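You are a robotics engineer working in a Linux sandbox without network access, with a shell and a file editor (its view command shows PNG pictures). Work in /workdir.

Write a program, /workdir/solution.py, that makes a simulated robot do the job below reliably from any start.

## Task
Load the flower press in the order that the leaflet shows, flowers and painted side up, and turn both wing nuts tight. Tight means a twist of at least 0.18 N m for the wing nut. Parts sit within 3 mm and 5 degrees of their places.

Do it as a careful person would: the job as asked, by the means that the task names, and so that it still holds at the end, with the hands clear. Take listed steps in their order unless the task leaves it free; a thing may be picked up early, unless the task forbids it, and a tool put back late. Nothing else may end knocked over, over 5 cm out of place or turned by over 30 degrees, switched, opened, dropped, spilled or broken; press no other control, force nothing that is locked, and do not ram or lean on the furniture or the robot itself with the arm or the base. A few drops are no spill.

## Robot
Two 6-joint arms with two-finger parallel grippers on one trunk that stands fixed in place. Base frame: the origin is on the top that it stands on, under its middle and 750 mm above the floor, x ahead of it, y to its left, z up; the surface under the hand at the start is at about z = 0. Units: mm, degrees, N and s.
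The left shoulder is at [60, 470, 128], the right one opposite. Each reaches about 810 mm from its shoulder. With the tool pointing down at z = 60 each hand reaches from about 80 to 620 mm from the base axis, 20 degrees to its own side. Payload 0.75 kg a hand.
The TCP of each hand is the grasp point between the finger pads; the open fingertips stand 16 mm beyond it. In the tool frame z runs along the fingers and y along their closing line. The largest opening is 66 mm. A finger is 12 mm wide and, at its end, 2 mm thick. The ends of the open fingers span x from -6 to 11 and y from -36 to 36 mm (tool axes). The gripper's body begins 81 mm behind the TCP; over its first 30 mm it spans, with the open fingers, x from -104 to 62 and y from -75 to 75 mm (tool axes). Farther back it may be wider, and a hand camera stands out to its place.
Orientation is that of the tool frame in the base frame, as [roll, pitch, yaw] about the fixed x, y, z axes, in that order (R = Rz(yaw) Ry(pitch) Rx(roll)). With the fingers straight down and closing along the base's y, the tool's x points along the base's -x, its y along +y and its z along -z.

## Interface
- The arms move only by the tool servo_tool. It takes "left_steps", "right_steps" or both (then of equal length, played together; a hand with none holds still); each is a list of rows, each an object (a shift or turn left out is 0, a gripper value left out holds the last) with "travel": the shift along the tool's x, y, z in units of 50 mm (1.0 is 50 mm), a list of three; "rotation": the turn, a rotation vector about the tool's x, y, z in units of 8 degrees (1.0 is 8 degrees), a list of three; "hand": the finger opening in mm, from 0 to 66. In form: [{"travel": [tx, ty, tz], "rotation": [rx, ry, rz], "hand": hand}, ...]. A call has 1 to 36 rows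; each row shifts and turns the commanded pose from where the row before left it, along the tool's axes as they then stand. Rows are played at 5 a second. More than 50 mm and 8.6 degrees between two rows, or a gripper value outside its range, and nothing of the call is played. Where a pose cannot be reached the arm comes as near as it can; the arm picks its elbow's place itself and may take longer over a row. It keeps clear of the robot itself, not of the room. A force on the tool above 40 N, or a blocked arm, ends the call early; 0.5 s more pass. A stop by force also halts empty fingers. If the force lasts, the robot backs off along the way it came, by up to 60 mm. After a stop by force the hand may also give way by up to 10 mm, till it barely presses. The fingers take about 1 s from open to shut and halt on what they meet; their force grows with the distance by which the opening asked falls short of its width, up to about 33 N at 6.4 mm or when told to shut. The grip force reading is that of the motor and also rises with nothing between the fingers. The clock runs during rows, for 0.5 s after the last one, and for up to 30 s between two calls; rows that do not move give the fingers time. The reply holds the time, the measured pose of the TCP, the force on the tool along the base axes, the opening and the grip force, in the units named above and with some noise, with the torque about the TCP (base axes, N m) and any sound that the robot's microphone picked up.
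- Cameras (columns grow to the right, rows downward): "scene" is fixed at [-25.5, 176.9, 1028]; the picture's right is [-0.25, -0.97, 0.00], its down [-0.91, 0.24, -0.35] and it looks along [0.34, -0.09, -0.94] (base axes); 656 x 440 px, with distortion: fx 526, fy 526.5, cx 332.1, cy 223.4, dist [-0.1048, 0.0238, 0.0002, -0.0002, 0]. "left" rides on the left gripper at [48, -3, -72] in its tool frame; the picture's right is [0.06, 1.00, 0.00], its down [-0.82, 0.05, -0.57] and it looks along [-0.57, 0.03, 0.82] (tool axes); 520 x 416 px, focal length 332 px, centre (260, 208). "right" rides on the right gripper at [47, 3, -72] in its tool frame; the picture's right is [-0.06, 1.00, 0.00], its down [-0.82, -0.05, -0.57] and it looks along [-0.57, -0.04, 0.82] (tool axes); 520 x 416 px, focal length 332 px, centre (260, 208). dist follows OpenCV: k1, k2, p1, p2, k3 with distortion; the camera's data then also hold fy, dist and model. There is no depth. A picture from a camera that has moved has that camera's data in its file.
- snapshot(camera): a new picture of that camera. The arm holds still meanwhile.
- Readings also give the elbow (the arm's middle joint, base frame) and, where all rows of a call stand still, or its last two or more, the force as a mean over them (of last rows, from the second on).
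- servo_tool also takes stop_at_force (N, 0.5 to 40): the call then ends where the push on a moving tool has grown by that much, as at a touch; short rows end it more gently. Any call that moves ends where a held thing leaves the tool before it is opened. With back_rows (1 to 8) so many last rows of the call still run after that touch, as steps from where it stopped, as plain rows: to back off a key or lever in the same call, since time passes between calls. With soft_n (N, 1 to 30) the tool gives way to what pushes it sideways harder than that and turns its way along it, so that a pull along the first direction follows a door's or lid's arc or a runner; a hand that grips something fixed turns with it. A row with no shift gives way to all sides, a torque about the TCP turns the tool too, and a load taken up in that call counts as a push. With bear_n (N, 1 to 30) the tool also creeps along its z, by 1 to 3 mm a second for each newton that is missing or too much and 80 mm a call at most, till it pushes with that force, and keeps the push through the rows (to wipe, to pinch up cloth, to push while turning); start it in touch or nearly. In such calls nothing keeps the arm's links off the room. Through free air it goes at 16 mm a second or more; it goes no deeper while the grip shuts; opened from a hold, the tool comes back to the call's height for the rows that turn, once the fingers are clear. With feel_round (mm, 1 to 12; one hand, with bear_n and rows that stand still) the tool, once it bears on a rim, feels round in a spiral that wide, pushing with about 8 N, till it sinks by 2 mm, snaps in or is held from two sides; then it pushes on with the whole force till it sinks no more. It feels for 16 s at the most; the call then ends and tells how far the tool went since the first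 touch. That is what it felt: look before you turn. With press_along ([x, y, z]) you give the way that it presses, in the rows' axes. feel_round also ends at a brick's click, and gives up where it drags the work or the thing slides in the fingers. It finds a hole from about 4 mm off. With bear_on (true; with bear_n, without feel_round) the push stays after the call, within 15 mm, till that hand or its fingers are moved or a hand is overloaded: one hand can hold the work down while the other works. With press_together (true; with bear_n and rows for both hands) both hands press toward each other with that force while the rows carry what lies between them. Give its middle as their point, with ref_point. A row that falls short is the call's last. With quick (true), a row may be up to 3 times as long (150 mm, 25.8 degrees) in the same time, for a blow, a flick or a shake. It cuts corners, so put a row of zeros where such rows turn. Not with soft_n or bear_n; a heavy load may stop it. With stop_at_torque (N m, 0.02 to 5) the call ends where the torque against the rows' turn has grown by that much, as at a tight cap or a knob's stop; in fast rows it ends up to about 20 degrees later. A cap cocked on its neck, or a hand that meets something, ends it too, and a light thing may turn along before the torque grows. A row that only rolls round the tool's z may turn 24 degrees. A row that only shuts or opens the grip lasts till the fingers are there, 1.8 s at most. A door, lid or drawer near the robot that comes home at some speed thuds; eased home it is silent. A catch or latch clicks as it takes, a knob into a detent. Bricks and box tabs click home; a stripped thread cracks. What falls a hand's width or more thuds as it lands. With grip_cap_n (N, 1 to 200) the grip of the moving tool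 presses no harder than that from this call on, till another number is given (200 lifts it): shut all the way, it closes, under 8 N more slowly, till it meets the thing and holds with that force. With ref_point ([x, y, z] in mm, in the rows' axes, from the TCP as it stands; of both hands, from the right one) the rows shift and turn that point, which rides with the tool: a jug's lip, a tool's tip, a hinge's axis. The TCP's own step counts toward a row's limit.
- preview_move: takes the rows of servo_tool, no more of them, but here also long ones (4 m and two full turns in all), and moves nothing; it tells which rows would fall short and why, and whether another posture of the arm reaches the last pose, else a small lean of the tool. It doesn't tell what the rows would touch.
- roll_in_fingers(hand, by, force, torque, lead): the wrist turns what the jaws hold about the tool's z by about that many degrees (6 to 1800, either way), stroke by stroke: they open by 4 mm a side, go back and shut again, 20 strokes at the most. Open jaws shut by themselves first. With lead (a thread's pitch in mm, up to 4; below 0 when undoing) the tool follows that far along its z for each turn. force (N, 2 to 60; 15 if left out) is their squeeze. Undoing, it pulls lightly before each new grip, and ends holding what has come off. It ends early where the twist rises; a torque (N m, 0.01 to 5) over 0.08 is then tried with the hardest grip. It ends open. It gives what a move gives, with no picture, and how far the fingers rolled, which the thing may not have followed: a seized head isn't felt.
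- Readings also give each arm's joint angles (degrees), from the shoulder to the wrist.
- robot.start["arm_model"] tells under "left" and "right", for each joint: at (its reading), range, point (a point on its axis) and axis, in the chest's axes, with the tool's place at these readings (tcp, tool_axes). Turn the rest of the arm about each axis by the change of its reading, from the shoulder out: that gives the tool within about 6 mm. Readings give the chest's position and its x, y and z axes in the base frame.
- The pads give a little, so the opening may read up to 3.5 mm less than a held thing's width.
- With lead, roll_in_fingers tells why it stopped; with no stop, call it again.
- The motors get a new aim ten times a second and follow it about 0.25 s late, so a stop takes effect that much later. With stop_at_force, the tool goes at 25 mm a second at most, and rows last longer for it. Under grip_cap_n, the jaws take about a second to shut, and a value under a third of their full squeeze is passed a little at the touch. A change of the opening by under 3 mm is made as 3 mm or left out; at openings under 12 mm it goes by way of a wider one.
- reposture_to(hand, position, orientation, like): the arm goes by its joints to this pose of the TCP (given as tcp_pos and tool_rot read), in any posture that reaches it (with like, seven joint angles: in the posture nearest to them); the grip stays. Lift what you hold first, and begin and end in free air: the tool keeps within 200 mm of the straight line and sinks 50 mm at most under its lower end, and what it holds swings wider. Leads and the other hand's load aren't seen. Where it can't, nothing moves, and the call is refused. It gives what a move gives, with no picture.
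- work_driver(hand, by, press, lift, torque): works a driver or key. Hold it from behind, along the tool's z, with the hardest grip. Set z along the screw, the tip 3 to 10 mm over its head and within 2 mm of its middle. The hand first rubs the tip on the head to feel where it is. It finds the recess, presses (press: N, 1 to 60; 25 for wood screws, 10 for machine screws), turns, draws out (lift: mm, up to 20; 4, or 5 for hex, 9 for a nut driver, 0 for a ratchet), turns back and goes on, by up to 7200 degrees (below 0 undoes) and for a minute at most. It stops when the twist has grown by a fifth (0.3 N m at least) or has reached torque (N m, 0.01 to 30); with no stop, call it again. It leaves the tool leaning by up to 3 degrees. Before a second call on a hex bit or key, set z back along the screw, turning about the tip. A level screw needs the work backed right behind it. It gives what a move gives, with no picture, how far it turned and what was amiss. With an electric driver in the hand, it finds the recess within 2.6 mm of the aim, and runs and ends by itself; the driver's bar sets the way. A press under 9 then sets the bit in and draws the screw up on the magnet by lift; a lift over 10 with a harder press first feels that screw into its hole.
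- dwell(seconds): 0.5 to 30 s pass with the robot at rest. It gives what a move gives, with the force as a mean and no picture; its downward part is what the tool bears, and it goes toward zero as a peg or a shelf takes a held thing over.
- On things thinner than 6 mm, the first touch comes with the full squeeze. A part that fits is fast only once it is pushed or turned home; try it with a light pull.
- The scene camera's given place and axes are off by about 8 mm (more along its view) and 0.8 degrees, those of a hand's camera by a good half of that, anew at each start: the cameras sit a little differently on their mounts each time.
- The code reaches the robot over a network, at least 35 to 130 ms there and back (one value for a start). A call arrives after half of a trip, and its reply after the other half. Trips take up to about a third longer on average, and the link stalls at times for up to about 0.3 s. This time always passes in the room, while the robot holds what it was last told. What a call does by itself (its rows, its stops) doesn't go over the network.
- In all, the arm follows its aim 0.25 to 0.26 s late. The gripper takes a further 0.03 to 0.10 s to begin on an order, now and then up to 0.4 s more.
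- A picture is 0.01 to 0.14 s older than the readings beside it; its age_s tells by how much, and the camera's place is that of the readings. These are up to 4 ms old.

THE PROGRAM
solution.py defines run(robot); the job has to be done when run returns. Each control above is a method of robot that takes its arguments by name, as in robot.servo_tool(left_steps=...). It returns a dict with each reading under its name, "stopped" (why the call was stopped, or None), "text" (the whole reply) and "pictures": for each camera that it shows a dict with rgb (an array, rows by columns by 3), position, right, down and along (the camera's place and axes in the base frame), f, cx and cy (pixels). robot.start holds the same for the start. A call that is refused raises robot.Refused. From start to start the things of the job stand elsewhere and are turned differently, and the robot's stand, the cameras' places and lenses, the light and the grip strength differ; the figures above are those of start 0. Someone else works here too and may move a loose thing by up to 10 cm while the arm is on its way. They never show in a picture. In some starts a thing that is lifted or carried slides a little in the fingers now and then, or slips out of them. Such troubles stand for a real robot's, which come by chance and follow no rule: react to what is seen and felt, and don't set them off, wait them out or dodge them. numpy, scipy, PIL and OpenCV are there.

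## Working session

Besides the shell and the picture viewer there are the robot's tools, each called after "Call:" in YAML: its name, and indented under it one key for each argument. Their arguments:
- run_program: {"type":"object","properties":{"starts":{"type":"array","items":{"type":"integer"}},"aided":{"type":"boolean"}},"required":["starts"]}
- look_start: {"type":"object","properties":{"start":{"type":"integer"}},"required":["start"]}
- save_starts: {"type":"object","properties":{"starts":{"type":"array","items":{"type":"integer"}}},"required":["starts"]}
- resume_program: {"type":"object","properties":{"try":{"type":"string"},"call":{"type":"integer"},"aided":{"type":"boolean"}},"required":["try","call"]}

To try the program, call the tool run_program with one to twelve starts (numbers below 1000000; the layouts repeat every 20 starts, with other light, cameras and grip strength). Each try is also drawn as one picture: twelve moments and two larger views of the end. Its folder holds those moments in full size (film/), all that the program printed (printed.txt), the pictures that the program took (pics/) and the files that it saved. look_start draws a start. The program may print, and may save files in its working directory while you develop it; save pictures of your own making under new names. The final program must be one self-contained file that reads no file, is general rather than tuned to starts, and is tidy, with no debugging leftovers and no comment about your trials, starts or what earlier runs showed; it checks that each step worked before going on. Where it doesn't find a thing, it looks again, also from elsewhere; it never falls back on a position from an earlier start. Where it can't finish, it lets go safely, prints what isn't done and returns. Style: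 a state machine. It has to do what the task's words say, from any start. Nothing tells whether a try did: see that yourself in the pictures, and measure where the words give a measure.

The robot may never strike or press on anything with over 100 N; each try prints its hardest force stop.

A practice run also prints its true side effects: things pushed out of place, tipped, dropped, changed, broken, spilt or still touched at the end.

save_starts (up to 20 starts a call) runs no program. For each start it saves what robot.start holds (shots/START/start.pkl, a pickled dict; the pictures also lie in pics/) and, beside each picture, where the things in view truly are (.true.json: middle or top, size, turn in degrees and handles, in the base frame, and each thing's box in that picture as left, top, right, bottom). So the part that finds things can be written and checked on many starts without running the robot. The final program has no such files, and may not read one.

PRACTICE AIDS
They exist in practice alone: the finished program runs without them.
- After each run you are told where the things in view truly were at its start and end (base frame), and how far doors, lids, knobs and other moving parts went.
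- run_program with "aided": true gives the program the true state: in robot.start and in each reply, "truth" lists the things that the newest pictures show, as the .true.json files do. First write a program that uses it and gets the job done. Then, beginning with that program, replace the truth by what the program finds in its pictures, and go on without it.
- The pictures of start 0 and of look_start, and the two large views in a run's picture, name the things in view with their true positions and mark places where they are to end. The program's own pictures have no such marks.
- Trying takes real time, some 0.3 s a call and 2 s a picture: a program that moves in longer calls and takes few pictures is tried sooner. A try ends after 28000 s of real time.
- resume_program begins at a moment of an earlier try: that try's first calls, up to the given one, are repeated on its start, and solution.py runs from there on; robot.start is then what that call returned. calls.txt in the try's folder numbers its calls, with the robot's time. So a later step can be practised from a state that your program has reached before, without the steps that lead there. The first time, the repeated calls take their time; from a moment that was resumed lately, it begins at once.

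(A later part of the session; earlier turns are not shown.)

```bash
cd /workdir && cat src/a_head.py src/c_arm.py
```

```text
"""Loads the flower press in the leaflet's order and tightens both wing nuts.

Lengths are in mm, angles in degrees. A pose is a 4 x 4 matrix. "Read" poses are those the motors
report; "true" poses include the joint and camera errors, which each arm measures with its own camera.
"""
import collections
import itertools

import cv2
import numpy as np
from scipy.optimize import linear_sum_assignment

# Parts
PLATE_LENGTH, PLATE_WIDTH, HOLE_X, HOLE_R = 170.0, 52.0, 68.0, 3.4
THICKNESS = {"card": 4.0, "lavender": 4.0, "fern": 4.0, "daisy": 4.0, "board": 10.0, "spacer": 13.0, "washer": 2.0,
             "nut": 16.5}
RING_RADIUS = {"spacer": 10.0, "washer": 10.8}
RING_BEVEL = {"spacer": 0.75, "washer": 0.3}
BASE_LENGTH, BASE_WIDTH, BASE_TOP, BASE_SIDE = 209.0, 83.3, 14.2, 10.5
BOLT_R, BOLT_TOP = 3.0, 80.0
# A wing nut's frame lies midway between its wing tips, with y along the wings.
HUB_R, HUB_TOP, HUB_MIDDLE, WING_HALF, NUT_MIDDLE, NUT_SPAN, PITCH = 6.8, -7.2, -11.8, 1.6, -6.5, 36.8, 1.0
WING = np.array([(6, -14.9), (9.4, -13.9), (17.4, -4.2), (18.4, 0.3), (16.1, 4), (11.9, 4.1), (8.1, -0.4), (5.3, -6.7)])
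RAIL_TOP, TRAY_FLOOR, TRAY_RIM = 14.0, 5.0, 12.0

# Hand, in the tool frame. The finger's outline is given from its inner face at the tip.
FINGER = np.array([[13.8, 12.4, -10.0], [8.2, 1.8, 16.1], [8.2, 0.2, 16.1], [-1.5, 0.1, 15.9], [-15.8, 4.0, -25.0]])
TIP_X, TIP_Z, PAD_X, OPEN = 3.3, 16.0, 2.5, 66.0
TRAVEL_Z = 125.0
HAND_BOXES = [((-120, -26, -137), (-40, 26, -92)), ((-25, -78, -97), (25, 78, -71)), ((20, -15, -92), (62, 15, -69)),
              ((-30, -58, -72), (30, 58, -30)), ((-45, -45, -265), (45, 45, -97))]
HAND_POINTS = np.array([point for low, high in HAND_BOXES for point in itertools.product(*np.linspace(low, high, 3).T)])

# The leaflet is a standing tent card. Its frame lies in the middle of its front foot, with x toward its back.
LEAFLET_WIDTH, LEAFLET_HEIGHT, LEAFLET_LEAN = 420.0, 265.0, 28.0

# Both hands reach both bolts from straight above only while the base lies along x at this place.
WORK_X, BASE_GYRATION = 270.0, 105.0

# A nut is run down in full strokes for this many degrees, then in steps till the wrist reads this twist (N m).
# The reading includes the wrist's friction, so it is set well above the 0.18 N m asked for.
FREE_RUN, TIGHT = 1700.0, 0.42
# The fingers turn a nut as a fork astride its hub: their opening, and how far they turn till they meet the wings.
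FORK, FORK_PLAY = 20.0, 35.0

# How far its command leads a joint that slides against its friction, and the pattern that shakes the joints loose.
FRICTION = np.array([0.2, 0.6, 0.5, 0.2, 0.35, 0.35])
QUIVER = np.array([0.4, 0.7, -0.8, 0.35, 0.5, 0.4])
SHOULDER = np.eye(6)[1]

X, Y, Z = np.eye(3)
UPSIDE_DOWN = np.diag([-1.0, 1.0, -1.0])


class Trouble(Exception):
    """A step did not work out."""


# ---------------------------------------------------------------- geometry

def rot(vector):
    return cv2.Rodrigues(np.radians(np.asarray(vector, float)))[0]


def rotvec(matrix):
    return np.degrees(cv2.Rodrigues(np.ascontiguousarray(matrix[:3, :3]))[0].ravel())


def frame(rotation=None, position=(0, 0, 0)):
    pose = np.eye(4)
    if rotation is not None:
        pose[:3, :3] = rotation
    pose[:3, 3] = position
    return pose


def shift(x=0.0, y=0.0, z=0.0):
    return frame(None, (x, y, z))


def turn(axis, angle):
    return frame(rot(np.asarray(axis, float) * angle))


def flat(x, y, z, yaw):
    return frame(rot(Z * yaw), (x, y, z))


def twist(six):
    return frame(rot(six[3:]), six[:3])


def untwist(pose):
    return np.r_[pose[:3, 3], rotvec(pose)]


def inv(pose):
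    return frame(pose[:3, :3].T, -pose[:3, :3].T @ pose[:3, 3])


def apply(pose, points):
    return np.asarray(points, float) @ pose[:3, :3].T + pose[:3, 3]


def unit(vector):
    return vector / (np.linalg.norm(vector, axis=-1, keepdims=True) + 1e-12)


def heading(pose):
    return np.degrees(np.arctan2(pose[1, 0], pose[0, 0]))


def tilt(pose):
    return np.degrees(np.arccos(np.clip(pose[2, 2], -1, 1)))


def wrap(angle, period=360.0):
    return (angle + period / 2) % period - period / 2


def levelled(pose, z, near):
    """A pose laid level at height z, and turned by half a turn if that brings its heading closer to near."""
    return flat(*pose[:2, 3], z, near + wrap(heading(pose) - near, 180))


def apart(a, b):
    """Level distance between two poses."""
    return np.linalg.norm(a[:2, 3] - b[:2, 3])


def pointing_down(position, yaw, pitch=0.0):
    """A tool pose whose camera faces along the heading yaw; pitch turns its gaze toward the vertical."""
    return frame(rot(Z * yaw) @ rot(Y * pitch) @ UPSIDE_DOWN, position)


def astride(point, across, down, depth):
    """The tool pose that closes along across, points as near to down as it can, and has a point at this depth."""
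    down = unit(down - across * (across @ down))
    return frame(np.c_[np.cross(across, down), across, down], point) @ shift(-PAD_X, 0, -depth)


def above_floor(pose, opening, floor):
    """A tool pose drawn back along the fingers, if need be, till their tips clear this height."""
    tips = apply(pose, [(x, y, TIP_Z) for x in FINGER[2:4, 0] for y in (opening / 2, -opening / 2)])
    return pose @ shift(z=max(0.0, floor - tips[:, 2].min()) / pose[2, 2])


def gauss_newton(residuals, x, rounds, step=0.01):
    """Minimises the sum of squares of what residuals(x) gives; returns x and the normal matrix."""
    for _ in range(rounds):
        r = residuals(x)
        jac = np.stack([(residuals(x + e * step) - r) / step for e in np.eye(len(x))], 1)
        normal = jac.T @ jac + 1e-9 * np.eye(len(x))
        x = x - np.linalg.solve(normal, jac.T @ r)
    return x, normal


class Chain:
    """The kinematics of one arm."""

    MOVING = [0, 1, 3, 4, 5, 6]

    def __init__(self, start, side):
        model = start["arm_model"][side]
        chest = frame(np.array(start["chest axes"]).T, start["chest position"])
        self.home = np.array(model["at"])[self.MOVING]
        self.limits = np.array(model["range"])[self.MOVING]
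        self.points = apply(chest, np.array(model["point"])[self.MOVING])
        self.axes = unit(np.array(model["axis"])[self.MOVING] @ chest[:3, :3].T)
        self.tool = read_pose(start, side)
        self.shoulder = self.points[1]

    def forward(self, q):
        """The tool's pose, and each joint's axis and a point on it."""
        pose, axes, points = np.eye(4), [], []
        for axis, point, angle in zip(self.axes, self.points, q - self.home):
            axes.append(pose[:3, :3] @ axis)
            points.append(pose[:3, :3] @ point + pose[:3, 3])
            rotation = rot(axis * angle)
            pose = pose @ frame(rotation, point - rotation @ point)
        return pose @ self.tool, np.array(axes), np.array(points)

    def pose(self, q):
        return self.forward(q)[0]

    def jacobian(self, q):
        pose, axes, points = self.forward(q)
        return pose, np.vstack([np.radians(np.cross(axes, pose[:3, 3] - points)).T, axes.T])

    def inverse(self, pose, q=None):
        """Joint angles for a pose, elbow up and wrist unflipped unless q says otherwise; None if there are none."""
        seeded = q is not None
        if not seeded:
            q = self.home * [1, 1, 1, 0, 1, 1]
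            way, was = pose[:2, 3] - self.shoulder[:2], self.tool[:2, 3] - self.shoulder[:2]
            q[0] += self.axes[0, 2] * wrap(np.degrees(np.arctan2(way[1], way[0]) - np.arctan2(was[1], was[0])))
            rest = self.pose(q)[:3, :3].T @ pose[:3, :3]
            spin = np.degrees(np.arctan2(rest[1, 0] - rest[0, 1], rest[0, 0] + rest[1, 1]))
            q[5] += spin * np.sign(self.axes[5] @ self.tool[:3, 2])
        for _ in range(40):
            now, jac = self.jacobian(q)
            error = np.r_[pose[:3, 3] - now[:3, 3], rotvec(pose[:3, :3] @ now[:3, :3].T)]
            if np.abs(error).max() < 2e-3:
                return q if seeded else np.r_[q[:5], wrap(q[5])]
            change = np.linalg.solve(jac.T @ jac + 1e-6 * np.eye(6), jac.T @ error)
            q = q + change * min(1.0, 20 / np.abs(change).max())
        return None

    def margin(self, q):
        """Degrees left to the nearest joint limit, stretched elbow or straight wrist."""
        if q is None:
            return -1e3
        return min((q - self.limits[:, 0]).min(), (self.limits[:, 1] - q).min(), q[2] - 12, q[4] - 12)


def read_pose(reply, side):
    roll, pitch, yaw = reply[side + "_tool_rot"]
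    return frame(rot(Z * yaw) @ rot(Y * pitch) @ rot(X * roll), reply[side + "_tcp_pos"])


def camera_pose(picture):
    u, _, vt = np.linalg.svd(np.array([picture["right"], picture["down"], picture["along"]], float).T)
    return frame(u @ vt, picture["position"])


# ---------------------------------------------------------------- arms

class Link:
    """The robot, and its latest readings."""

    def __init__(self, robot):
        self.robot, self.reply, self.leaflet = robot, robot.start, None

    def servo(self, **arguments):
        self.reply = self.robot.servo_tool(**arguments)
        return self.reply["stopped"]

    def clear(self, points, margin):
        """Whether all these points keep this far from the leaflet."""
        if self.leaflet is None:
            return True
        x, y, z = np.atleast_2d(apply(inv(self.leaflet), points)).T
        behind = x > z * np.tan(np.radians(LEAFLET_LEAN)) - margin
        return not (behind & (abs(y) < LEAFLET_WIDTH / 2 + margin) & (z < LEAFLET_HEIGHT + margin)).any()

    def picture(self, side):
        return self.robot.snapshot(camera=side)["pictures"][side]


class Arm:
    """One arm with its camera. It takes true poses and keeps track of the pose last commanded."""

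    # The errors: six joint offsets, the sag of shoulder and elbow, the camera's shift and turn on its mount.
    ERROR_SPREAD = np.array([0.7, 1.0, 1.0, 3.0, 3.0, 3.0, 0.5, 0.5, 4.0, 4.0, 8.0, 0.4, 0.4, 0.4])

    def __init__(self, link, side):
        start = link.robot.start
        self.link, self.side, self.sign = link, side, 1 if side == "left" else -1
        self.chain, self.other = Chain(start, side), None
        self.aim, self.q = self.chain.tool.copy(), self.chain.home.copy()
        self.nominal_mount = inv(self.chain.tool) @ camera_pose(start["pictures"][side])
        self.errors, self.doubt = np.zeros(14), 15.0
        self.white = np.ones(3, np.float32)
        self.finger_fit, self.sightings = None, []

    # Where the arm is

    @property
    def mount(self):
        return self.nominal_mount @ twist(self.errors[8:])

    def levers(self, q):
        """How much farther out than usual the wrist stands from the shoulder and from the elbow."""
        points = self.chain.forward(q)[2]
        return np.linalg.norm(points[4, :2] - points[[1, 2], :2], axis=1) / 330 - 1

    def joint_errors(self, q):
        return self.errors[:6] + np.r_[0, self.errors[6:8] * self.levers(q), 0, 0, 0]

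    def true_pose(self, q):
        return self.chain.pose(q + self.joint_errors(q))

    def solve(self, pose, near=None):
        """The joint readings at which the tool truly has this pose; None if out of reach."""
        q = self.chain.inverse(pose, near)
        return None if q is None else q - self.joint_errors(q - self.errors[:6])

    def reaches(self, pose, margin=3.0):
        return self.link.clear(apply(pose, HAND_POINTS), 12) and self.chain.margin(self.solve(pose)) > margin

    @property
    def pose(self):
        return self.true_pose(self.q)

    @property
    def opening(self):
        return self.link.reply[self.side + "_gripper_width"]

    def outward(self, position):
        """The heading from the shoulder to a place: the wrist's roll is at its middle there."""
        way = np.asarray(position)[:2] - self.chain.shoulder[:2]
        return np.degrees(np.arctan2(way[1], way[0]))

    @property
    def command(self):
        """The joint readings that the last command would lead to if the joints had no friction."""
        command = self.chain.inverse(self.aim, self.q)
        return self.q if command is None else command

    @property
    def friction(self):
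        return FRICTION + SHOULDER * 0.62 * max(-0.2, self.levers(self.q)[0])

    def trim(self, lead, share=1.0):
        """Takes the sag out of the record of the command, knowing how far it must now be leading the joints."""
        command = self.command
        self.aim = self.chain.pose(command + share * (self.q + lead - command))

    # Moving

    def rows(self, poses, step, swing):
        rows = []
        for pose in poses:
            way, about = pose[:3, 3] - self.aim[:3, 3], rotvec(inv(self.aim) @ pose)
            count = int(max(1, np.ceil(np.linalg.norm(way) / step), np.ceil(np.linalg.norm(about) / swing)))
            for _ in range(count):
                travel = self.aim[:3, :3].T @ way / count
                rows.append({"travel": (travel / 50).tolist(), "rotation": (about / count / 8).tolist()})
                self.aim = self.aim @ frame(rot(about / count), travel)
        return rows

    def play(self, rows, **options):
        """Plays rows; returns why they were stopped, or None."""
        stopped = None
        while rows and not stopped:
            stopped = self.link.servo(**{self.side + "_steps": rows[:36]}, **options)
            rows = rows[36:]
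        for arm in (self, self.other):
            read = read_pose(self.link.reply, arm.side)
            arm.q = arm.chain.inverse(read, np.array(self.link.reply[arm.side + "_joint angles"])[Chain.MOVING])
            if stopped:
                arm.aim = read
        return stopped

    def follow(self, joints, step=48.0, swing=8.4, rest=0, hand=None, **options):
        """Commands these joint readings in turn."""
        rows = self.rows([self.chain.pose(q) for q in joints], step, swing) + [{} for _ in range(rest)]
        if hand is not None:
            rows[0]["hand"] = hand
        return self.play(rows, **options)

    def line(self, start, pose, step):
        """Joint readings along a straight line from the readings start to a true pose."""
        goal = self.solve(pose)
        if self.chain.margin(goal) < 0:
            raise Trouble(f"the {self.side} hand cannot reach {np.round(pose[:3, 3])}")
        a, b = self.chain.pose(start), self.chain.pose(goal)
        count = int(max(1, np.ceil(np.linalg.norm(b[:3, 3] - a[:3, 3]) / step), np.ceil(np.abs(goal - start).max() / 9),
                        np.ceil(np.linalg.norm(rotvec(inv(a) @ b)) / 7.5)))
        path = []
        for t in np.arange(1, count + 1) / count:
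            between = start + t * (goal - start)
            q = self.chain.inverse(frame(self.chain.pose(between)[:3, :3], a[:3, 3] + t * (b - a)[:3, 3]), between)
            path.append(between if self.chain.margin(q) < 0 else q)
        return path

    def path(self, poses, step):
        path = [self.q]
        for pose in poses:
            path += self.line(path[-1], pose, step)
        return path[1:]

    def move(self, *poses, step=35.0, **options):
        return self.follow(self.path(poses, step), **options)

    def raised(self, pose, height):
        """A pose lifted to this height, and drawn toward the shoulder as far as the reach requires."""
        pose = shift(z=height - pose[2, 3]) @ pose
        inward = unit((self.chain.shoulder - pose[:3, 3]) * [1, 1, 0])
        return next((shift(*inward * way) @ pose for way in range(0, 120, 8)
                     if self.reaches(shift(*inward * way) @ pose)), pose)

    def travel(self, pose, height=TRAVEL_Z, step=35.0, **options):
        """Goes through free air to a pose, by way of a height that clears the bolts and round the leaflet."""
        ways = [self.raised(end, height) for end in (self.pose, pose) if end[2, 3] < height - 15]
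        if not all(self.link.clear(apply(self.true_pose(q), HAND_POINTS), 10) for q in self.path(ways + [pose], 35)):
            start, end = (self.raised(end, max(height, end[2, 3])) for end in (self.pose, pose))
            ways = [start, *(shift(min(0, 410 - way[0, 3])) @ way for way in (start, end)), end]
        path, lead = self.path(ways + [pose], step), self.command - self.q
        changes = np.diff([self.command, *path], axis=0)
        if self.follow(path, **options):
            raise Trouble(f"the {self.side} arm was stopped on its way")
        for change in changes:
            lead = np.clip(lead + change, -self.friction, self.friction)
        self.trim(lead, 0.75)

    def hover(self, pose, within, lever=0.0, rounds=4):
        """Brings the arm to rest at a pose in free air with a dying quiver, which takes the friction out.

        It goes on till the miss, in the tool's axes, is small against within (x, y, z); a degree of yaw counts
        as lever millimetres.
        """
        path, goal = self.line(self.q, pose, 20.0), self.solve(pose)
        shaking = [goal + size * QUIVER for size in np.linspace(3.2, 1.0, 12) * (-1) ** np.arange(12)] + [goal]
        for count in range(rounds):
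            if self.follow(shaking if count else path + shaking, rest=1):
                raise Trouble(f"the {self.side} arm was stopped while lining up")
            self.trim(0, 1 / (count + 1.35))
            miss = untwist(inv(pose) @ self.pose)
            if np.linalg.norm(miss[:3] / within) + lever * abs(miss[5]) / within[1] < 1:
                break

    def down(self, q):
        """The turn of the shoulder alone that lowers the tool by a millimetre; the other joints stay put in it."""
        return -SHOULDER / self.chain.jacobian(q)[1][2, 1]

    def sink(self, way, quiver=0.0, rows=3):
        """Lowers the tool by the shoulder; a quiver of the other joints lets a held part find its way sideways."""
        start = self.command
        change = SHOULDER * (self.q + np.sign(way) * self.friction - start) + way * self.down(self.q)
        self.follow([start + t * change + quiver * (t > 0.2) * (-1) ** i * QUIVER * (1 - SHOULDER)
                     for i, t in enumerate(np.arange(1, rows + 1) / rows)] + [start + change])

    def ease(self):
        """Takes the drive off the shoulder, so that the tool neither creeps on nor presses."""
        self.follow([np.where(SHOULDER, self.q, self.command)])

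    def approach(self, height):
        """Sinks through free air to about this height, and learns from that how hard the shoulder goes."""
        top = self.pose[2, 3]
        for _ in range(3):
            self.sink(max(3.0, self.pose[2, 3] - height))
            self.trim(np.where(SHOULDER, self.friction, self.command - self.q))
            if self.pose[2, 3] < min(top - 1.5, height + 3):
                break

    def over(self, pose, height):
        """The pose from which the tool sinks by this height into the given one."""
        goal = self.solve(pose)
        if goal is None:
            raise Trouble(f"the {self.side} hand cannot reach {np.round(pose[:3, 3])}")
        return self.true_pose(goal - height * self.down(goal))

    def touch_down(self, pose, rise, within):
        """Lines up this far above a pose and lowers the tool into it, or onto what is in the way."""
        self.hover(self.over(pose, rise), within)
        self.approach(pose[2, 3] + 4)
        for more in (0.0, 2.0, 4.0):
            left = (self.pose - pose)[2, 3]
            if left > 0.7 and (not more or self.link.reply[self.side + "_wrist_force"][2] < 13):
                self.sink(min(left + more, 7), rows=1)
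        self.ease()

    def roll(self, angle, step=22.5):
        """Rows that turn the tool about its own axis; a positive angle does a nut up."""
        count = int(np.ceil(abs(angle) / step))
        self.aim = self.aim @ turn(Z, angle)
        return [{"rotation": [0, 0, angle / count / 8]} for _ in range(count)]

    def grip(self, opening, force=200):
        self.play([{"hand": float(opening)}, {}, {}], grip_cap_n=force)
        return self.opening

    # Seeing

    def look(self):
        return View(self, self.link.picture(self.side), self.opening)

    def gaze(self, spot, yaw, distance, pitch=25.0, lead=0.2):
        """The tool pose from which the camera sees a spot, lead (radians) above the picture's middle."""
        pose = pointing_down((0, 0, 0), yaw, pitch)
        return shift(*(np.asarray(spot) - apply(pose @ self.mount, unit(Z - lead * Y) * distance))) @ pose

    def measure_fingers(self, view):
        """Finds the camera's place on its mount, and its white, from open fingers over the bare table."""
        grey = cv2.GaussianBlur(view.raw.max(2).astype(np.float32), (0, 0), 1.0)
        light = np.percentile(grey, 75)
        view.free = np.ones_like(view.free)
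        view.lab = np.dstack([np.minimum(grey / light, 0.7) * 60, 0 * grey, 0 * grey]).astype(np.float32)
        outline, best = finger_outline(view.opening), (-np.inf, None)
        grid = np.arange(-13, 13.1, 0.7)
        offsets = np.array([(x, y, 0) for x in grid for y in grid])
        for depth in range(-26, 27, 2):
            pose = shift(z=depth) @ inv(self.nominal_mount)
            points, _, across = view.trace(outline, pose)
            tried = view.project(apply(pose, points) + offsets[:, None])
            rise = view.sample(view.lab, tried + 3 * across) - view.sample(view.lab, tried - 3 * across)
            score = rise[..., 0].sum(1)
            best = max(best, (score.max(), shift(*offsets[score.argmax()]) @ pose), key=lambda entry: entry[0])
        fit = view.fit(outline, best[1], [9, 9, 9, 0.4, 0.4, 0.4])
        if not fit.good(0.7):
            return False
        self.finger_fit = fit
        self.errors[8:] = untwist(inv(self.nominal_mount) @ inv(fit.pose))
        pixels = view.raw[view.free_of_fingers() & (grey > 0.75 * light)].astype(np.float32) + 1
        ratios = pixels / pixels[:, 1:2]
        plain = (abs(np.log(ratios[:, 0])) < 0.13) & (abs(np.log(ratios[:, 2])) < 0.14)
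        unclipped = plain & (pixels.max(1) < 254)
        self.white = np.median(ratios[unclipped if unclipped.sum() > 3000 else plain], 0)
        return True

    def note(self, view, name, z, fit):
        """Keeps a sighting of a thing that lies level at height z, for calibrate()."""
        slack = np.linalg.inv(fit.firmness + 1e-4 * np.eye(6)) + np.diag([0.15] * 3 + [0.05] * 3) ** 2
        self.sightings.append((view.q, name, z, fit.seen, np.linalg.cholesky(np.linalg.inv(slack)).T))

    def calibrate(self):
        """Fits the arm's errors to all sightings; returns the things' poses and the typical misfit."""
        places = {}
        for q, name, z, seen, _ in self.sightings:
            pose = self.true_pose(q) @ self.mount @ seen
            places.setdefault(name, flat(*pose[:2, 3], z, heading(pose)))
        names = list(places)
        finger_weight = np.linalg.cholesky(np.linalg.inv(
            np.linalg.inv(self.finger_fit.firmness + 1e-4 * np.eye(6)) + np.diag([0.4] * 3 + [0.3] * 3) ** 2)).T

        def placed(x):
            return {name: places[name] @ flat(*x[14 + 3 * i:16 + 3 * i], 0, x[16 + 3 * i]) for i, name in enumerate(names)}

        def misfits(x):
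            self.errors, poses, cameras, out = x[:14], placed(x), {}, []
            mount = self.mount
            for q, name, _, seen, weight in self.sightings:
                if id(q) not in cameras:
                    cameras[id(q)] = self.true_pose(q) @ mount
                error = untwist(inv(cameras[id(q)] @ seen) @ poses[name])
                if abs(error[5]) > 90 or np.abs(error[3:]).max() > 90:
                    error = untwist(inv(cameras[id(q)] @ seen) @ poses[name] @ turn(Z, 180))
                out.append(weight @ error)
            return np.array(out)

        def residuals(x):
            body = (misfits(x) * trust[:, None]).ravel()
            fingers = finger_weight @ untwist(inv(self.finger_fit.pose) @ inv(self.mount))
            return np.r_[body, fingers, (x[:14] - usual) / self.ERROR_SPREAD, x[14:] / 100]

        usual = np.r_[self.errors[0], np.zeros(13)]
        x, trust = np.r_[self.errors, np.zeros(3 * len(names))], np.ones(len(self.sightings))
        for _ in range(5):
            x, _ = gauss_newton(residuals, x, 1)
            sizes = np.linalg.norm(misfits(x), axis=1)
            trust = 1 / np.sqrt(1 + (sizes / max(4.0, 1.5 * np.median(sizes))) ** 2)
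        return placed(x), np.median(sizes)
```

```bash
cd /workdir && cat src/d_hand.py src/e_job.py src/f_plates.py
```

```text
# ---------------------------------------------------------------- what a hand knows

class Hand(Arm):
    """An arm, what it holds, and the poses of the plates as its own camera has found them."""

    def __init__(self, link, side, kinds):
        super().__init__(link, side)
        self.kinds, self.things, self.glints, self.vain_sweeps = kinds, {}, [], 0
        self.hearsay, self.taken_from = np.eye(4), None

    def stand_by(self):
        """Goes to the pose beside the work place from which this hand watches while the other one works."""
        pose = pointing_down((WORK_X, self.sign * 205, 200), -self.sign * 90)
        if np.abs(untwist(inv(pose) @ self.pose)).max() > 15:
            self.travel(pose, hand=OPEN, rest=2)

    def take(self, name, width, force=200):
        """Closes the fingers on a thing of this width."""
        if not -5.5 < self.grip(0, force) - width < 3.5:
            raise Trouble(f"the {name} was missed")
        self.taken_from = self.pose

    def let_go(self, opening):
        self.taken_from = None
        self.grip(opening)

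    def back_out(self, height=TRAVEL_Z):
        """Draws the hand back along its fingers up to this height."""
        pose = self.pose
        for way in np.arange(min(120.0, (pose[2, 3] - height) / min(pose[2, 2], -0.5)), 8, -12):
            if self.chain.margin(self.solve(pose @ shift(z=-way))) > 0:
                self.move(pose @ shift(z=-way), step=20)
                return

    def empty(self):
        """Puts what the hand holds back where it came from, and lifts the hand clear."""
        place, self.taken_from = self.taken_from, None
        if place is not None and self.opening > 5:
            self.back_out()
            self.travel(shift(z=25) @ place)
            self.touch_down(place, 15, (2, 2, 5))
            self.glints.insert(0, place[:3, 3] * [1, 1, 0] + 8 * Z)
        self.grip(min(OPEN, self.opening + 16) if self.opening > 1.5 else 0)
        self.back_out()

    def find_fingers(self):
        for x, y in ((150, 170), (110, 200), (130, 140), (180, 120)):
            self.travel(pointing_down((x, self.sign * y, 130), 0, 20), hand=OPEN, rest=2)
            if self.measure_fingers(self.look()):
                return
        raise Trouble(f"the {self.side} camera does not see its fingers")

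    def view_from(self, spot, yaw, distance, pitch=20.0, lean=0.0):
        """Looks at a spot, more aslant than asked if the reach requires it; None if even that fails."""
        spot = np.asarray(spot, float)
        for less in range(0, 41, 5):
            pose = self.gaze(spot, yaw, distance, pitch - less)
            pose = shift(*spot) @ turn(rot(Z * yaw) @ X, lean) @ shift(*-spot) @ pose
            if self.reaches(pose, 8):
                self.travel(pose, hand=OPEN, rest=2)
                return self.look()
        return None

    def sweep(self, spots, distance=300.0, pitch=15.0):
        """Views of these spots, which are given for the left side, and then of the rest of this hand's side."""
        rest = ((330, 130), (170, 200), (470, 250), (470, 420), (230, 450), (350, 560), (420, 0), (200, 0))
        for x, y in (*spots, *rest):
            spot = (x, self.sign * y, 12)
            view = self.view_from(spot, self.outward(spot) + (0, 50, -50)[self.vain_sweeps % 3], distance, pitch)
            if view:
                yield view
        self.vain_sweeps += 1

    def take_stock(self, view, search):
        """Notes the plates on the tray in a view, and calibrates the arm on them."""
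        if search:
            found = [(kind, fit) for kind in self.kinds for fit in view.plates(kind) if fit.pose[0, 3] < 520]
        else:
            found = [(kind, view.locate(plate_outline(kind), pose, 8, 4)) for (kind, _), pose in self.things.items()
                     if view.share(view.free, pose, PLATE_LENGTH, PLATE_WIDTH)[1] > 0.6]
        for kind, fit in found:
            if fit.good(0.7, 50):
                name = next((name for name, pose in self.things.items() if name[0] == kind
                             and apart(pose, fit.pose) < 35), (kind, len(self.sightings)))
                self.note(view, name, RAIL_TOP + THICKNESS[kind], fit)
        if self.sightings:
            self.things = self.calibrate()[0]
            self.doubt = max(1.0, 15 / len({id(sighting[0]) for sighting in self.sightings}) ** 1.5)

    def survey(self):
        """Finds the plates on this hand's tray, and measures the arm's errors on them."""
        self.errors, self.doubt, self.sightings, self.things = np.zeros(14), 15.0, [], {}
        self.find_fingers()
        tray = np.array([340.0, self.sign * 275, 15])
        views = [(0, 340, 25, 0), (-60, 290, 20, 8), (60, 290, 20, -8), (120, 250, 5, 8), (0, 250, 0, 0), (-120, 250, 5, -8)]
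        for count, (swing, distance, pitch, lean) in enumerate(views):
            view = self.view_from(tray, self.outward(tray) + swing, distance, pitch, lean)
            if view:
                self.take_stock(view, search=count < 3 or not self.things)
        if not self.things:
            raise Trouble(f"the {self.side} hand finds no plates")

    def swivelled(self, angle):
        """The move that a turn of the whole arm about its first joint gives to all it has seen."""
        foot = self.chain.points[0]
        return shift(*foot) @ turn(self.chain.axes[0], angle) @ shift(*-foot)

# ---------------------------------------------------------------- the work

def trailing(base, end, targets, steps=12):
    """The ways (x, y, heading) that the base takes when one bolt is dragged straight to each of the targets."""
    lever = end * HOLE_X
    bolt = apply(base, X * lever)[:2]
    step, yaw, path = (targets - bolt) / steps, np.full(len(targets), np.radians(heading(base))), []
    for count in range(1, steps + 1):
        yaw = yaw + (np.cos(yaw) * step[:, 1] - np.sin(yaw) * step[:, 0]) * lever / (BASE_GYRATION ** 2 + lever ** 2)
        path.append(np.c_[bolt + count * step - lever * np.c_[np.cos(yaw), np.sin(yaw)], np.degrees(yaw)])


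class Bench:
    """Both hands, the press, and the skills that the states are made of."""

    def __init__(self, robot):
        self.link = Link(robot)
        self.left = Hand(self.link, "left", ["card"])
        self.right = Hand(self.link, "right", ["lavender", "fern", "daisy", "board"])
        self.hands = [self.left, self.right]
        self.left.other, self.right.other = self.right, self.left
        self.base = self.home = self.lane = None
        self.stack, self.covered = 0.0, [0.0, 0.0]
        self.turned = {1: 0.0, -1: 0.0}

    def use(self, hand):
        """Clears the middle of the table for this hand."""
        hand.other.stand_by()
        return hand

    # The base

    def base_in(self, view, search=True):
        """Finds the base in a view and keeps its pose; returns the fit, or None."""
        outline, fit = base_outline(self.stack, self.covered), None
        if view and self.base is not None:
            fit = view.locate(outline, self.base, 10, 6)
        if view and not (fit and fit.good(0.66)):
            fit = view.base(self.stack, self.covered) if search else None
        if fit:
            self.base = levelled(fit.pose, BASE_TOP, 0.0 if self.base is None else heading(self.base))
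        return fit

    def find_base(self, hand):
        self.use(hand)
        spots = [(315, 0, 0), (315, -70, 30), (315, 70, -30), (230, 0, -50), (400, 0, 0)]
        for x, y, swing in ([] if self.base is None else [(*self.base[:2, 3], 0)]) + spots:
            if self.base_in(hand.view_from((x, y, 15), hand.outward((x, y)) + swing, 310)):
                return self.base
        raise Trouble("the base is not to be seen")

    def align_arms(self, seen):
        """Turns each arm's picture of the table about its first joint till both agree on the base."""
        def residuals(angles):
            a, b = (hand.swivelled(angle) @ pose for hand, angle, pose in zip(self.hands, angles, seen))
            return np.r_[(a - b)[:2, 3], wrap(heading(a) - heading(b), 180) / 0.3, angles / 2]

        for hand, angle, pose in zip(self.hands, gauss_newton(residuals, np.zeros(2), 2)[0], seen):
            hand.errors[0] += angle
            hand.things = {name: hand.swivelled(angle) @ place for name, place in hand.things.items()}
            self.base = levelled(hand.swivelled(angle) @ pose, BASE_TOP, heading(self.base))

    def plan_drag(self):
        """The hand, the bolt and the base's way that bring it nearest to the work place, clear of the trays."""
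        grid, plans = np.arange(-120, 121, 4.0), []
        for hand, end in itertools.product(self.hands, (1, -1)):
            bolt, shoulder = apply(self.base, X * end * HOLE_X)[:2], hand.chain.shoulder[:2]
            if np.linalg.norm(bolt - shoulder) < 565:
                targets = bolt + np.array([(x, y) for x in grid for y in grid])
                path = trailing(self.base, end, targets[np.linalg.norm(targets - shoulder, axis=1) < 560])
                x, y, yaw = path.transpose(2, 0, 1)
                half = BASE_LENGTH / 2 * abs(np.sin(np.radians(yaw))) + BASE_WIDTH / 2 * abs(np.cos(np.radians(yaw)))
                over = np.maximum(y + half - self.lane[0], self.lane[1] - y + half).clip(0) + (WORK_X - 40 - x).clip(0)
                cost = ((x[-1] - WORK_X) ** 2 + y[-1] ** 2 + (1.7 * wrap(yaw[-1], 180)) ** 2
                        + (20 * (over - over[0].min()).clip(0).max(0)) ** 2 + 0.01 * np.linalg.norm(bolt - shoulder))
                plans.append((cost.min(), hand, end, path[:, cost.argmin()]))
        if not plans:
            raise Trouble("the base is out of reach")
        return min(plans, key=lambda plan: plan[0])[1:]

    def base_near(self, pose, distance, angle):
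        return apart(self.base, pose) < distance and abs(wrap(heading(self.base) - heading(pose), 180)) < angle

    def bolt(self, end, height=0.0):
        """The pose of the far (1) or the near (-1) bolt at this height over the base's top."""
        return levelled(self.base, BASE_TOP + height, 0) @ shift(end * HOLE_X)

    def drag_base(self):
        """Drags the base by a bolt toward the work place."""
        hand, end, path = self.plan_drag()
        self.use(hand)
        bolt = apply(self.base, [end * HOLE_X, 0, self.stack + TIP_Z + 6])
        grasp = pointing_down(bolt, hand.outward(bolt)) @ shift(-TIP_X)
        hand.travel(grasp, step=25, hand=40.0)
        if hand.grip(0) > 2:
            self.home = self.base if self.home is None else self.home
            hand.move(*(flat(x, y, BASE_TOP, yaw) @ inv(self.base) @ grasp for x, y, yaw in path), step=12)
            self.base = flat(*path[-1, :2], BASE_TOP, path[-1, 2])
        hand.grip(40)
        hand.travel(shift(z=TRAVEL_Z - hand.pose[2, 3]) @ hand.pose, hand=OPEN)
        self.find_base(hand)

    def slide_press(self, goal):
        """Takes the loaded press by its board, turns it and slides it to a pose."""
        hand = min(self.hands, key=lambda hand: max(apart(end, shift(*hand.chain.shoulder)) for end in (goal, self.base)))
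        self.find_base(hand)
        self.home = self.base if self.home is None else self.home
        swing, middle = wrap(heading(goal) - heading(self.base)), self.base[:3, 3]
        yaw = heading(levelled(self.base, 0, hand.outward(middle) - swing / 2))
        grasp = pointing_down(middle + Z * (self.stack - THICKNESS["board"] + 1 + TIP_Z), yaw) @ shift(-TIP_X)
        hand.travel(shift(z=50) @ grasp, hand=OPEN)
        hand.touch_down(grasp, 20, (4, 2, 5))
        if abs(hand.grip(0) - PLATE_WIDTH + 1.5) > 3.5:
            raise Trouble("the press was missed")
        held = inv(self.base) @ shift(z=3) @ grasp
        hand.move(self.base @ turn(Z, swing) @ held, goal @ held, step=12, rest=2)
        self.base = levelled(hand.pose @ inv(held), BASE_TOP, heading(goal))
        hand.grip(OPEN)
        hand.back_out()
        self.find_base(hand)

    def study_base(self):
        """Calibrates both arms on the base, and learns how to turn the watcher's sight of it into the worker's."""
        near, aside = {}, {}
        for hand in self.hands:
            self.use(hand)
            name, middle, yaw = ("base", len(hand.sightings)), self.base[:3, 3], wrap(heading(self.base), 180)
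            views = [hand.view_from(middle, yaw - hand.sign * swing, 240, 15) for swing in (180, 90)]
            for back in (100, 60):
                hand.travel(pointing_down((middle[0] - back, middle[1], TRAVEL_Z), yaw), rest=3)
                views.append(hand.look())
            hand.stand_by()
            views.append(hand.look())
            hand.doubt = 3.0
            fits = [self.base_in(view, search=False) for view in views]
            if not all(fits[2:]):
                raise Trouble("the base is not where it was")
            for view, fit in zip(views, fits):
                if fit:
                    hand.note(view, name, BASE_TOP, fit)
            hand.calibrate()
            hand.doubt = 1.0
            near[hand], aside[hand] = views[2:4], views[4]
        self.align_arms([self.sight(near[hand]) for hand in self.hands])
        for hand in self.hands:
            hand.hearsay = self.sight(near[hand]) @ inv(self.sight([aside[hand.other]]))

    def sight(self, views):
        """The base's pose as a mean over views that show it."""
        poses = [self.base for view in views if self.base_in(view, search=False)]
        if not poses:
            raise Trouble("the base is not where it was")
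        return flat(*np.mean([pose[:3, 3] for pose in poses], 0), heading(poses[0]) + np.mean(
            [wrap(heading(pose) - heading(poses[0])) for pose in poses]))

    def watch(self, hand):
        """The base's pose for a working hand, as the other hand sees it; its x axis points away from the robot."""
        return levelled(hand.hearsay @ self.sight([hand.other.look()]), BASE_TOP, 0)

    # Onto the bolts

    def place(self, kind, end):
        """The pose that a part is to have on top of what the press holds so far."""
        return self.bolt(end, self.stack + self.covered[end < 0] * abs(end) + THICKNESS[kind])

    def in_fingers(self, hand, kind, held, spread):
        """The pose in the tool's frame of a part that was last seen held in this pose."""
        if hand.opening < 5:
            raise Trouble(f"the {kind} has slipped out")
        fit = hand.look().held(kind, held, spread)
        self.hook("grasp", hand, round(fit.share, 2), fit.count, fit.pose[:3, 3], hand.opening)
        if not fit.good(0.5, 20):
            raise Trouble(f"the {kind} sits askew in the fingers")
        return fit.pose

    def thread(self, hand, kind, held, end=0):
        """Brings a held part down over the bolt at one end (1 or -1), or a plate over both (0)."""
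        height = BOLT_TOP + THICKNESS[kind]
        holes = [0 * X] if end else [X * HOLE_X, -X * HOLE_X]
        spread = (0.7, 0.7, 4, 0.7, 3, 0.1) if end else (3, 0.7, 4, 0.5, 3, 0.7)
        hand.travel(self.bolt(end, height + 22 - BASE_TOP) @ inv(held), height=110, rest=2)
        for x, y in ((0, 0), (0, 0), (-1.2, 0), (1.2, 0), (0, 1), (0, -1), (-2.2, 0), (2.2, 0)):
            held = self.in_fingers(hand, kind, held, spread)
            about = rotvec(frame(UPSIDE_DOWN) @ held)
            level = frame(UPSIDE_DOWN @ rot(about * [0, 0.7 * (abs(about[1]) > 6), 1]), held[:3, 3])
            on_tips = self.watch(hand) @ shift(end * HOLE_X + 0.3 + x, y, height - BASE_TOP) @ inv(level)
            hand.hover(hand.over(on_tips, 11), (1.0, 1.0, 5), 0 if end else 1.2, rounds=6)
            self.hook("hover", hand, on_tips, held)
            width = hand.opening
            hand.approach(on_tips[2, 3] + 4)
            self.hook("near", hand, (on_tips - hand.pose)[2, 3])
            for push in (5, 6, 7) if kind == "washer" else (5, 7, 9):
                left = (hand.pose - on_tips)[2, 3]
                if left > (-5 if end else -8):
                    hand.sink(max(0, left) + push, quiver=1.3, rows=8)
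                    self.hook("sunk", hand, (on_tips - hand.pose)[2, 3], hand.link.reply[hand.side + "_wrist_force"])
            spread = (2, 0.7, 4, 0.7, 12, 0.1) if end else (3, 0.7, 4, 3, 3, 0.7)
            fit = hand.look().held(kind, held, spread)
            sunk = height - apply(hand.pose @ fit.pose, holes)[:, 2]
            self.hook("end", hand, on_tips, sunk, fit)
            if fit.good(0.55, 20) and 3.5 < sunk.min() < (11 if kind == "nut" else 30) and hand.opening > width - 4:
                return on_tips
            hand.sink(min(0, (hand.pose - on_tips)[2, 3]) - 16)
        raise Trouble(f"the {kind} does not go onto the bolts")

    def release(self, hand, on_tips, level, opening):
        """Lowers the fingertips along the bolts to this height, lets go and rises."""
        low = shift(z=level + TIP_Z - on_tips[2, 3]) @ on_tips
        hand.move(low, step=8)
        hand.let_go(opening)
        hand.move(shift(z=TRAVEL_Z - low[2, 3]) @ low, rest=2)

    def push_home(self, hand, kind, end):
        """Presses a part that hangs on the bolts down, with the fingertips astride the bolt or in the plate's middle."""
        top = self.place(kind, end)
        pose = pointing_down(top[:3, 3] + Z * (1 + TIP_Z), heading(top)) @ shift(-TIP_X)
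        above = shift(z=BOLT_TOP + 14 + TIP_Z - pose[2, 3]) @ pose
        hand.travel(above, hand=13.0)
        hand.hover(above, (1.5, 1.2, 4))
        hand.move(pose, step=5)
        hand.sink(5)
        hand.back_out()

    def in_place(self, hand, kind, end):
        """Whether a plate or a ring is seen to lie in its place."""
        for distance, swing in ((0, 0), (220, 0), (240, -60)):
            pose = self.place(kind, end)
            if not distance:
                view = hand.look()
            elif end:
                view = hand.view_from(pose[:3, 3], swing * hand.sign, distance - 90, 25)
            else:
                view = hand.view_from(pose[:3, 3], (swing - 30) * hand.sign, distance)
            self.base_in(view, search=False)
            if view and (view.shows_ring if end else view.shows_plate)(kind, self.place(kind, end)):
                return True
        return False

    # Plates

    def loose_plates(self, hand, kind):
        """Rough poses of loose plates of this kind: first those seen before, then what a new search finds."""
        for name in sorted((name for name in hand.things if name[0] == kind), key=lambda name: hand.things[name][0, 3]):
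            yield hand.things.pop(name)
        for view in hand.sweep([(340, 290)], 330):
            yield from (fit.pose for fit in view.plates(kind, leaning=True)
                        if (apart(fit.pose, self.base) > 12 or tilt(fit.pose) > 8) and self.link.clear(fit.pose[:3, 3], 0))

    def plate_grasp(self, kind, plate):
        """Where a plate lies, the tool pose that takes it by its long edges, and whether that is on the tray's rails."""
        if tilt(plate) < 2 and abs(plate[2, 3] - THICKNESS[kind] - RAIL_TOP) < 3:
            plate = levelled(plate, RAIL_TOP + THICKNESS[kind], heading(plate))
            return plate, plate @ frame(UPSIDE_DOWN, (TIP_X, 0, TRAY_FLOOR + TIP_Z - plate[2, 3])), True
        return plate, above_floor(plate @ frame(UPSIDE_DOWN, (TIP_X, 0, TIP_Z - THICKNESS[kind] - 3)), 58, -1.0), False

    def pick_plate(self, hand, kind):
        """Takes a plate by its long edges; returns its pose in the tool's frame, or None if the hand finds none."""
        for rough in self.loose_plates(hand, kind):
            rough = rough @ turn(Z, 180 * (abs(wrap(heading(rough) - hand.outward(rough[:3, 3]) + hand.sign * 70)) > 90))
            view = hand.view_from(rough[:3, 3], heading(rough), 200)
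            if view is None:
                continue
            fit = view.locate(plate_outline(kind), rough, 8, 6)
            if not fit.good(0.85):
                fit = max(fit, view.leaning_plate(kind, rough), key=lambda fit: fit.count)
            self.hook("plate", hand, fit, rough, view, kind)
            plate, grasp, on_rails = self.plate_grasp(kind, fit.pose)
            if not fit.good(0.7) or view.plate_kind(fit.pose) != kind or not hand.reaches(shift(z=30) @ grasp):
                continue
            if kind != "card" and view.clutter(fit.pose, 100, 24) < 0.5:
                raise Trouble(f"the {kind} lies face down")
            hand.travel(shift(z=30) @ grasp, height=0 if on_rails else TRAVEL_Z, step=25, rest=1)
            fit = hand.look().locate(plate_outline(kind), plate)
            self.hook("close", hand, fit, plate)
            if not fit.good(0.55) or apart(fit.pose, plate) > 6:
                continue
            if on_rails:
                hand.hover(shift(z=1) @ grasp, (3, 2, 2), 1.0, rounds=3)
            else:
                hand.touch_down(grasp, 12, (3, 2, 5))
            held = inv(hand.pose) @ plate
            hand.take(kind, PLATE_WIDTH, 20)
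            hand.move(hand.raised(grasp, TRAVEL_Z))
            return frame(UPSIDE_DOWN, held[:3, 3] * [1, 0, 1])
        return None

    # Spacers and washers

    def find_ring(self, hand, kind):
        """The pose of a loose spacer or washer, measured from two sides, and a view of it from above."""
        for view in hand.sweep([(320, 410), (450, 400), (320, 280)], 270, 20):
            for rough in sorted(view.rings(kind, 15), key=lambda fit: -fit.share):
                spot = rough.pose[:3, 3]
                if not rough.good(0.55, 25) or min(apart(rough.pose, self.bolt(end)) for end in (1, -1)) < 40:
                    continue
                views = [hand.view_from(spot, hand.outward(spot), 170, pitch) for pitch in (-5, 20)]
                near = [fit.pose for fit in views[1].rings(kind, 15) if apart(fit.pose, rough.pose) < 12] if all(views) else []
                if near:
                    fit = triangulate(views, ring_outline(kind), shift(*near[0][:3, 3]), (5, 5, 5, 1, 1, 0.1), (9, 6, 4, 3, 3))
                    self.hook("ring", hand, fit, views, kind)
                    if fit.good(0.75, 70):
                        return shift(*fit.pose[:3, 3]), views[1]
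        return None, None

    def pick_ring(self, hand, kind):
        """Takes a spacer or a washer; returns its pose in the tool's frame, or None if the hand finds none."""
        ring, view = self.find_ring(hand, kind)
        if ring is None:
            return None
        radius, outward = RING_RADIUS[kind], hand.outward(ring[:3, 3])
        swing = min(range(-90, 91, 15), key=lambda swing: abs(swing) / 600 + sum(
            view.clutter(ring @ turn(Z, outward + swing) @ shift(0, s * (radius + 6.5), -5), 16, 9) for s in (1, -1)))
        floor = max(ring[2, 3] - (13 if kind == "spacer" else 11), -1.0)
        grasp = pointing_down((*ring[:2, 3], floor + TIP_Z), outward + swing) @ shift(-TIP_X)
        hand.travel(shift(z=30) @ grasp, height=70, step=25, hand=2 * radius + 16)
        hand.touch_down(grasp, 21, (1.5, 2, 5))
        held = inv(hand.pose) @ ring
        hand.take(kind, 2 * radius)
        self.hook("gripped", hand, swing, held, hand.opening)
        hand.move(shift(z=25) @ grasp, step=10)
        return frame(UPSIDE_DOWN, held[:3, 3] * [1, 0, 1])
```

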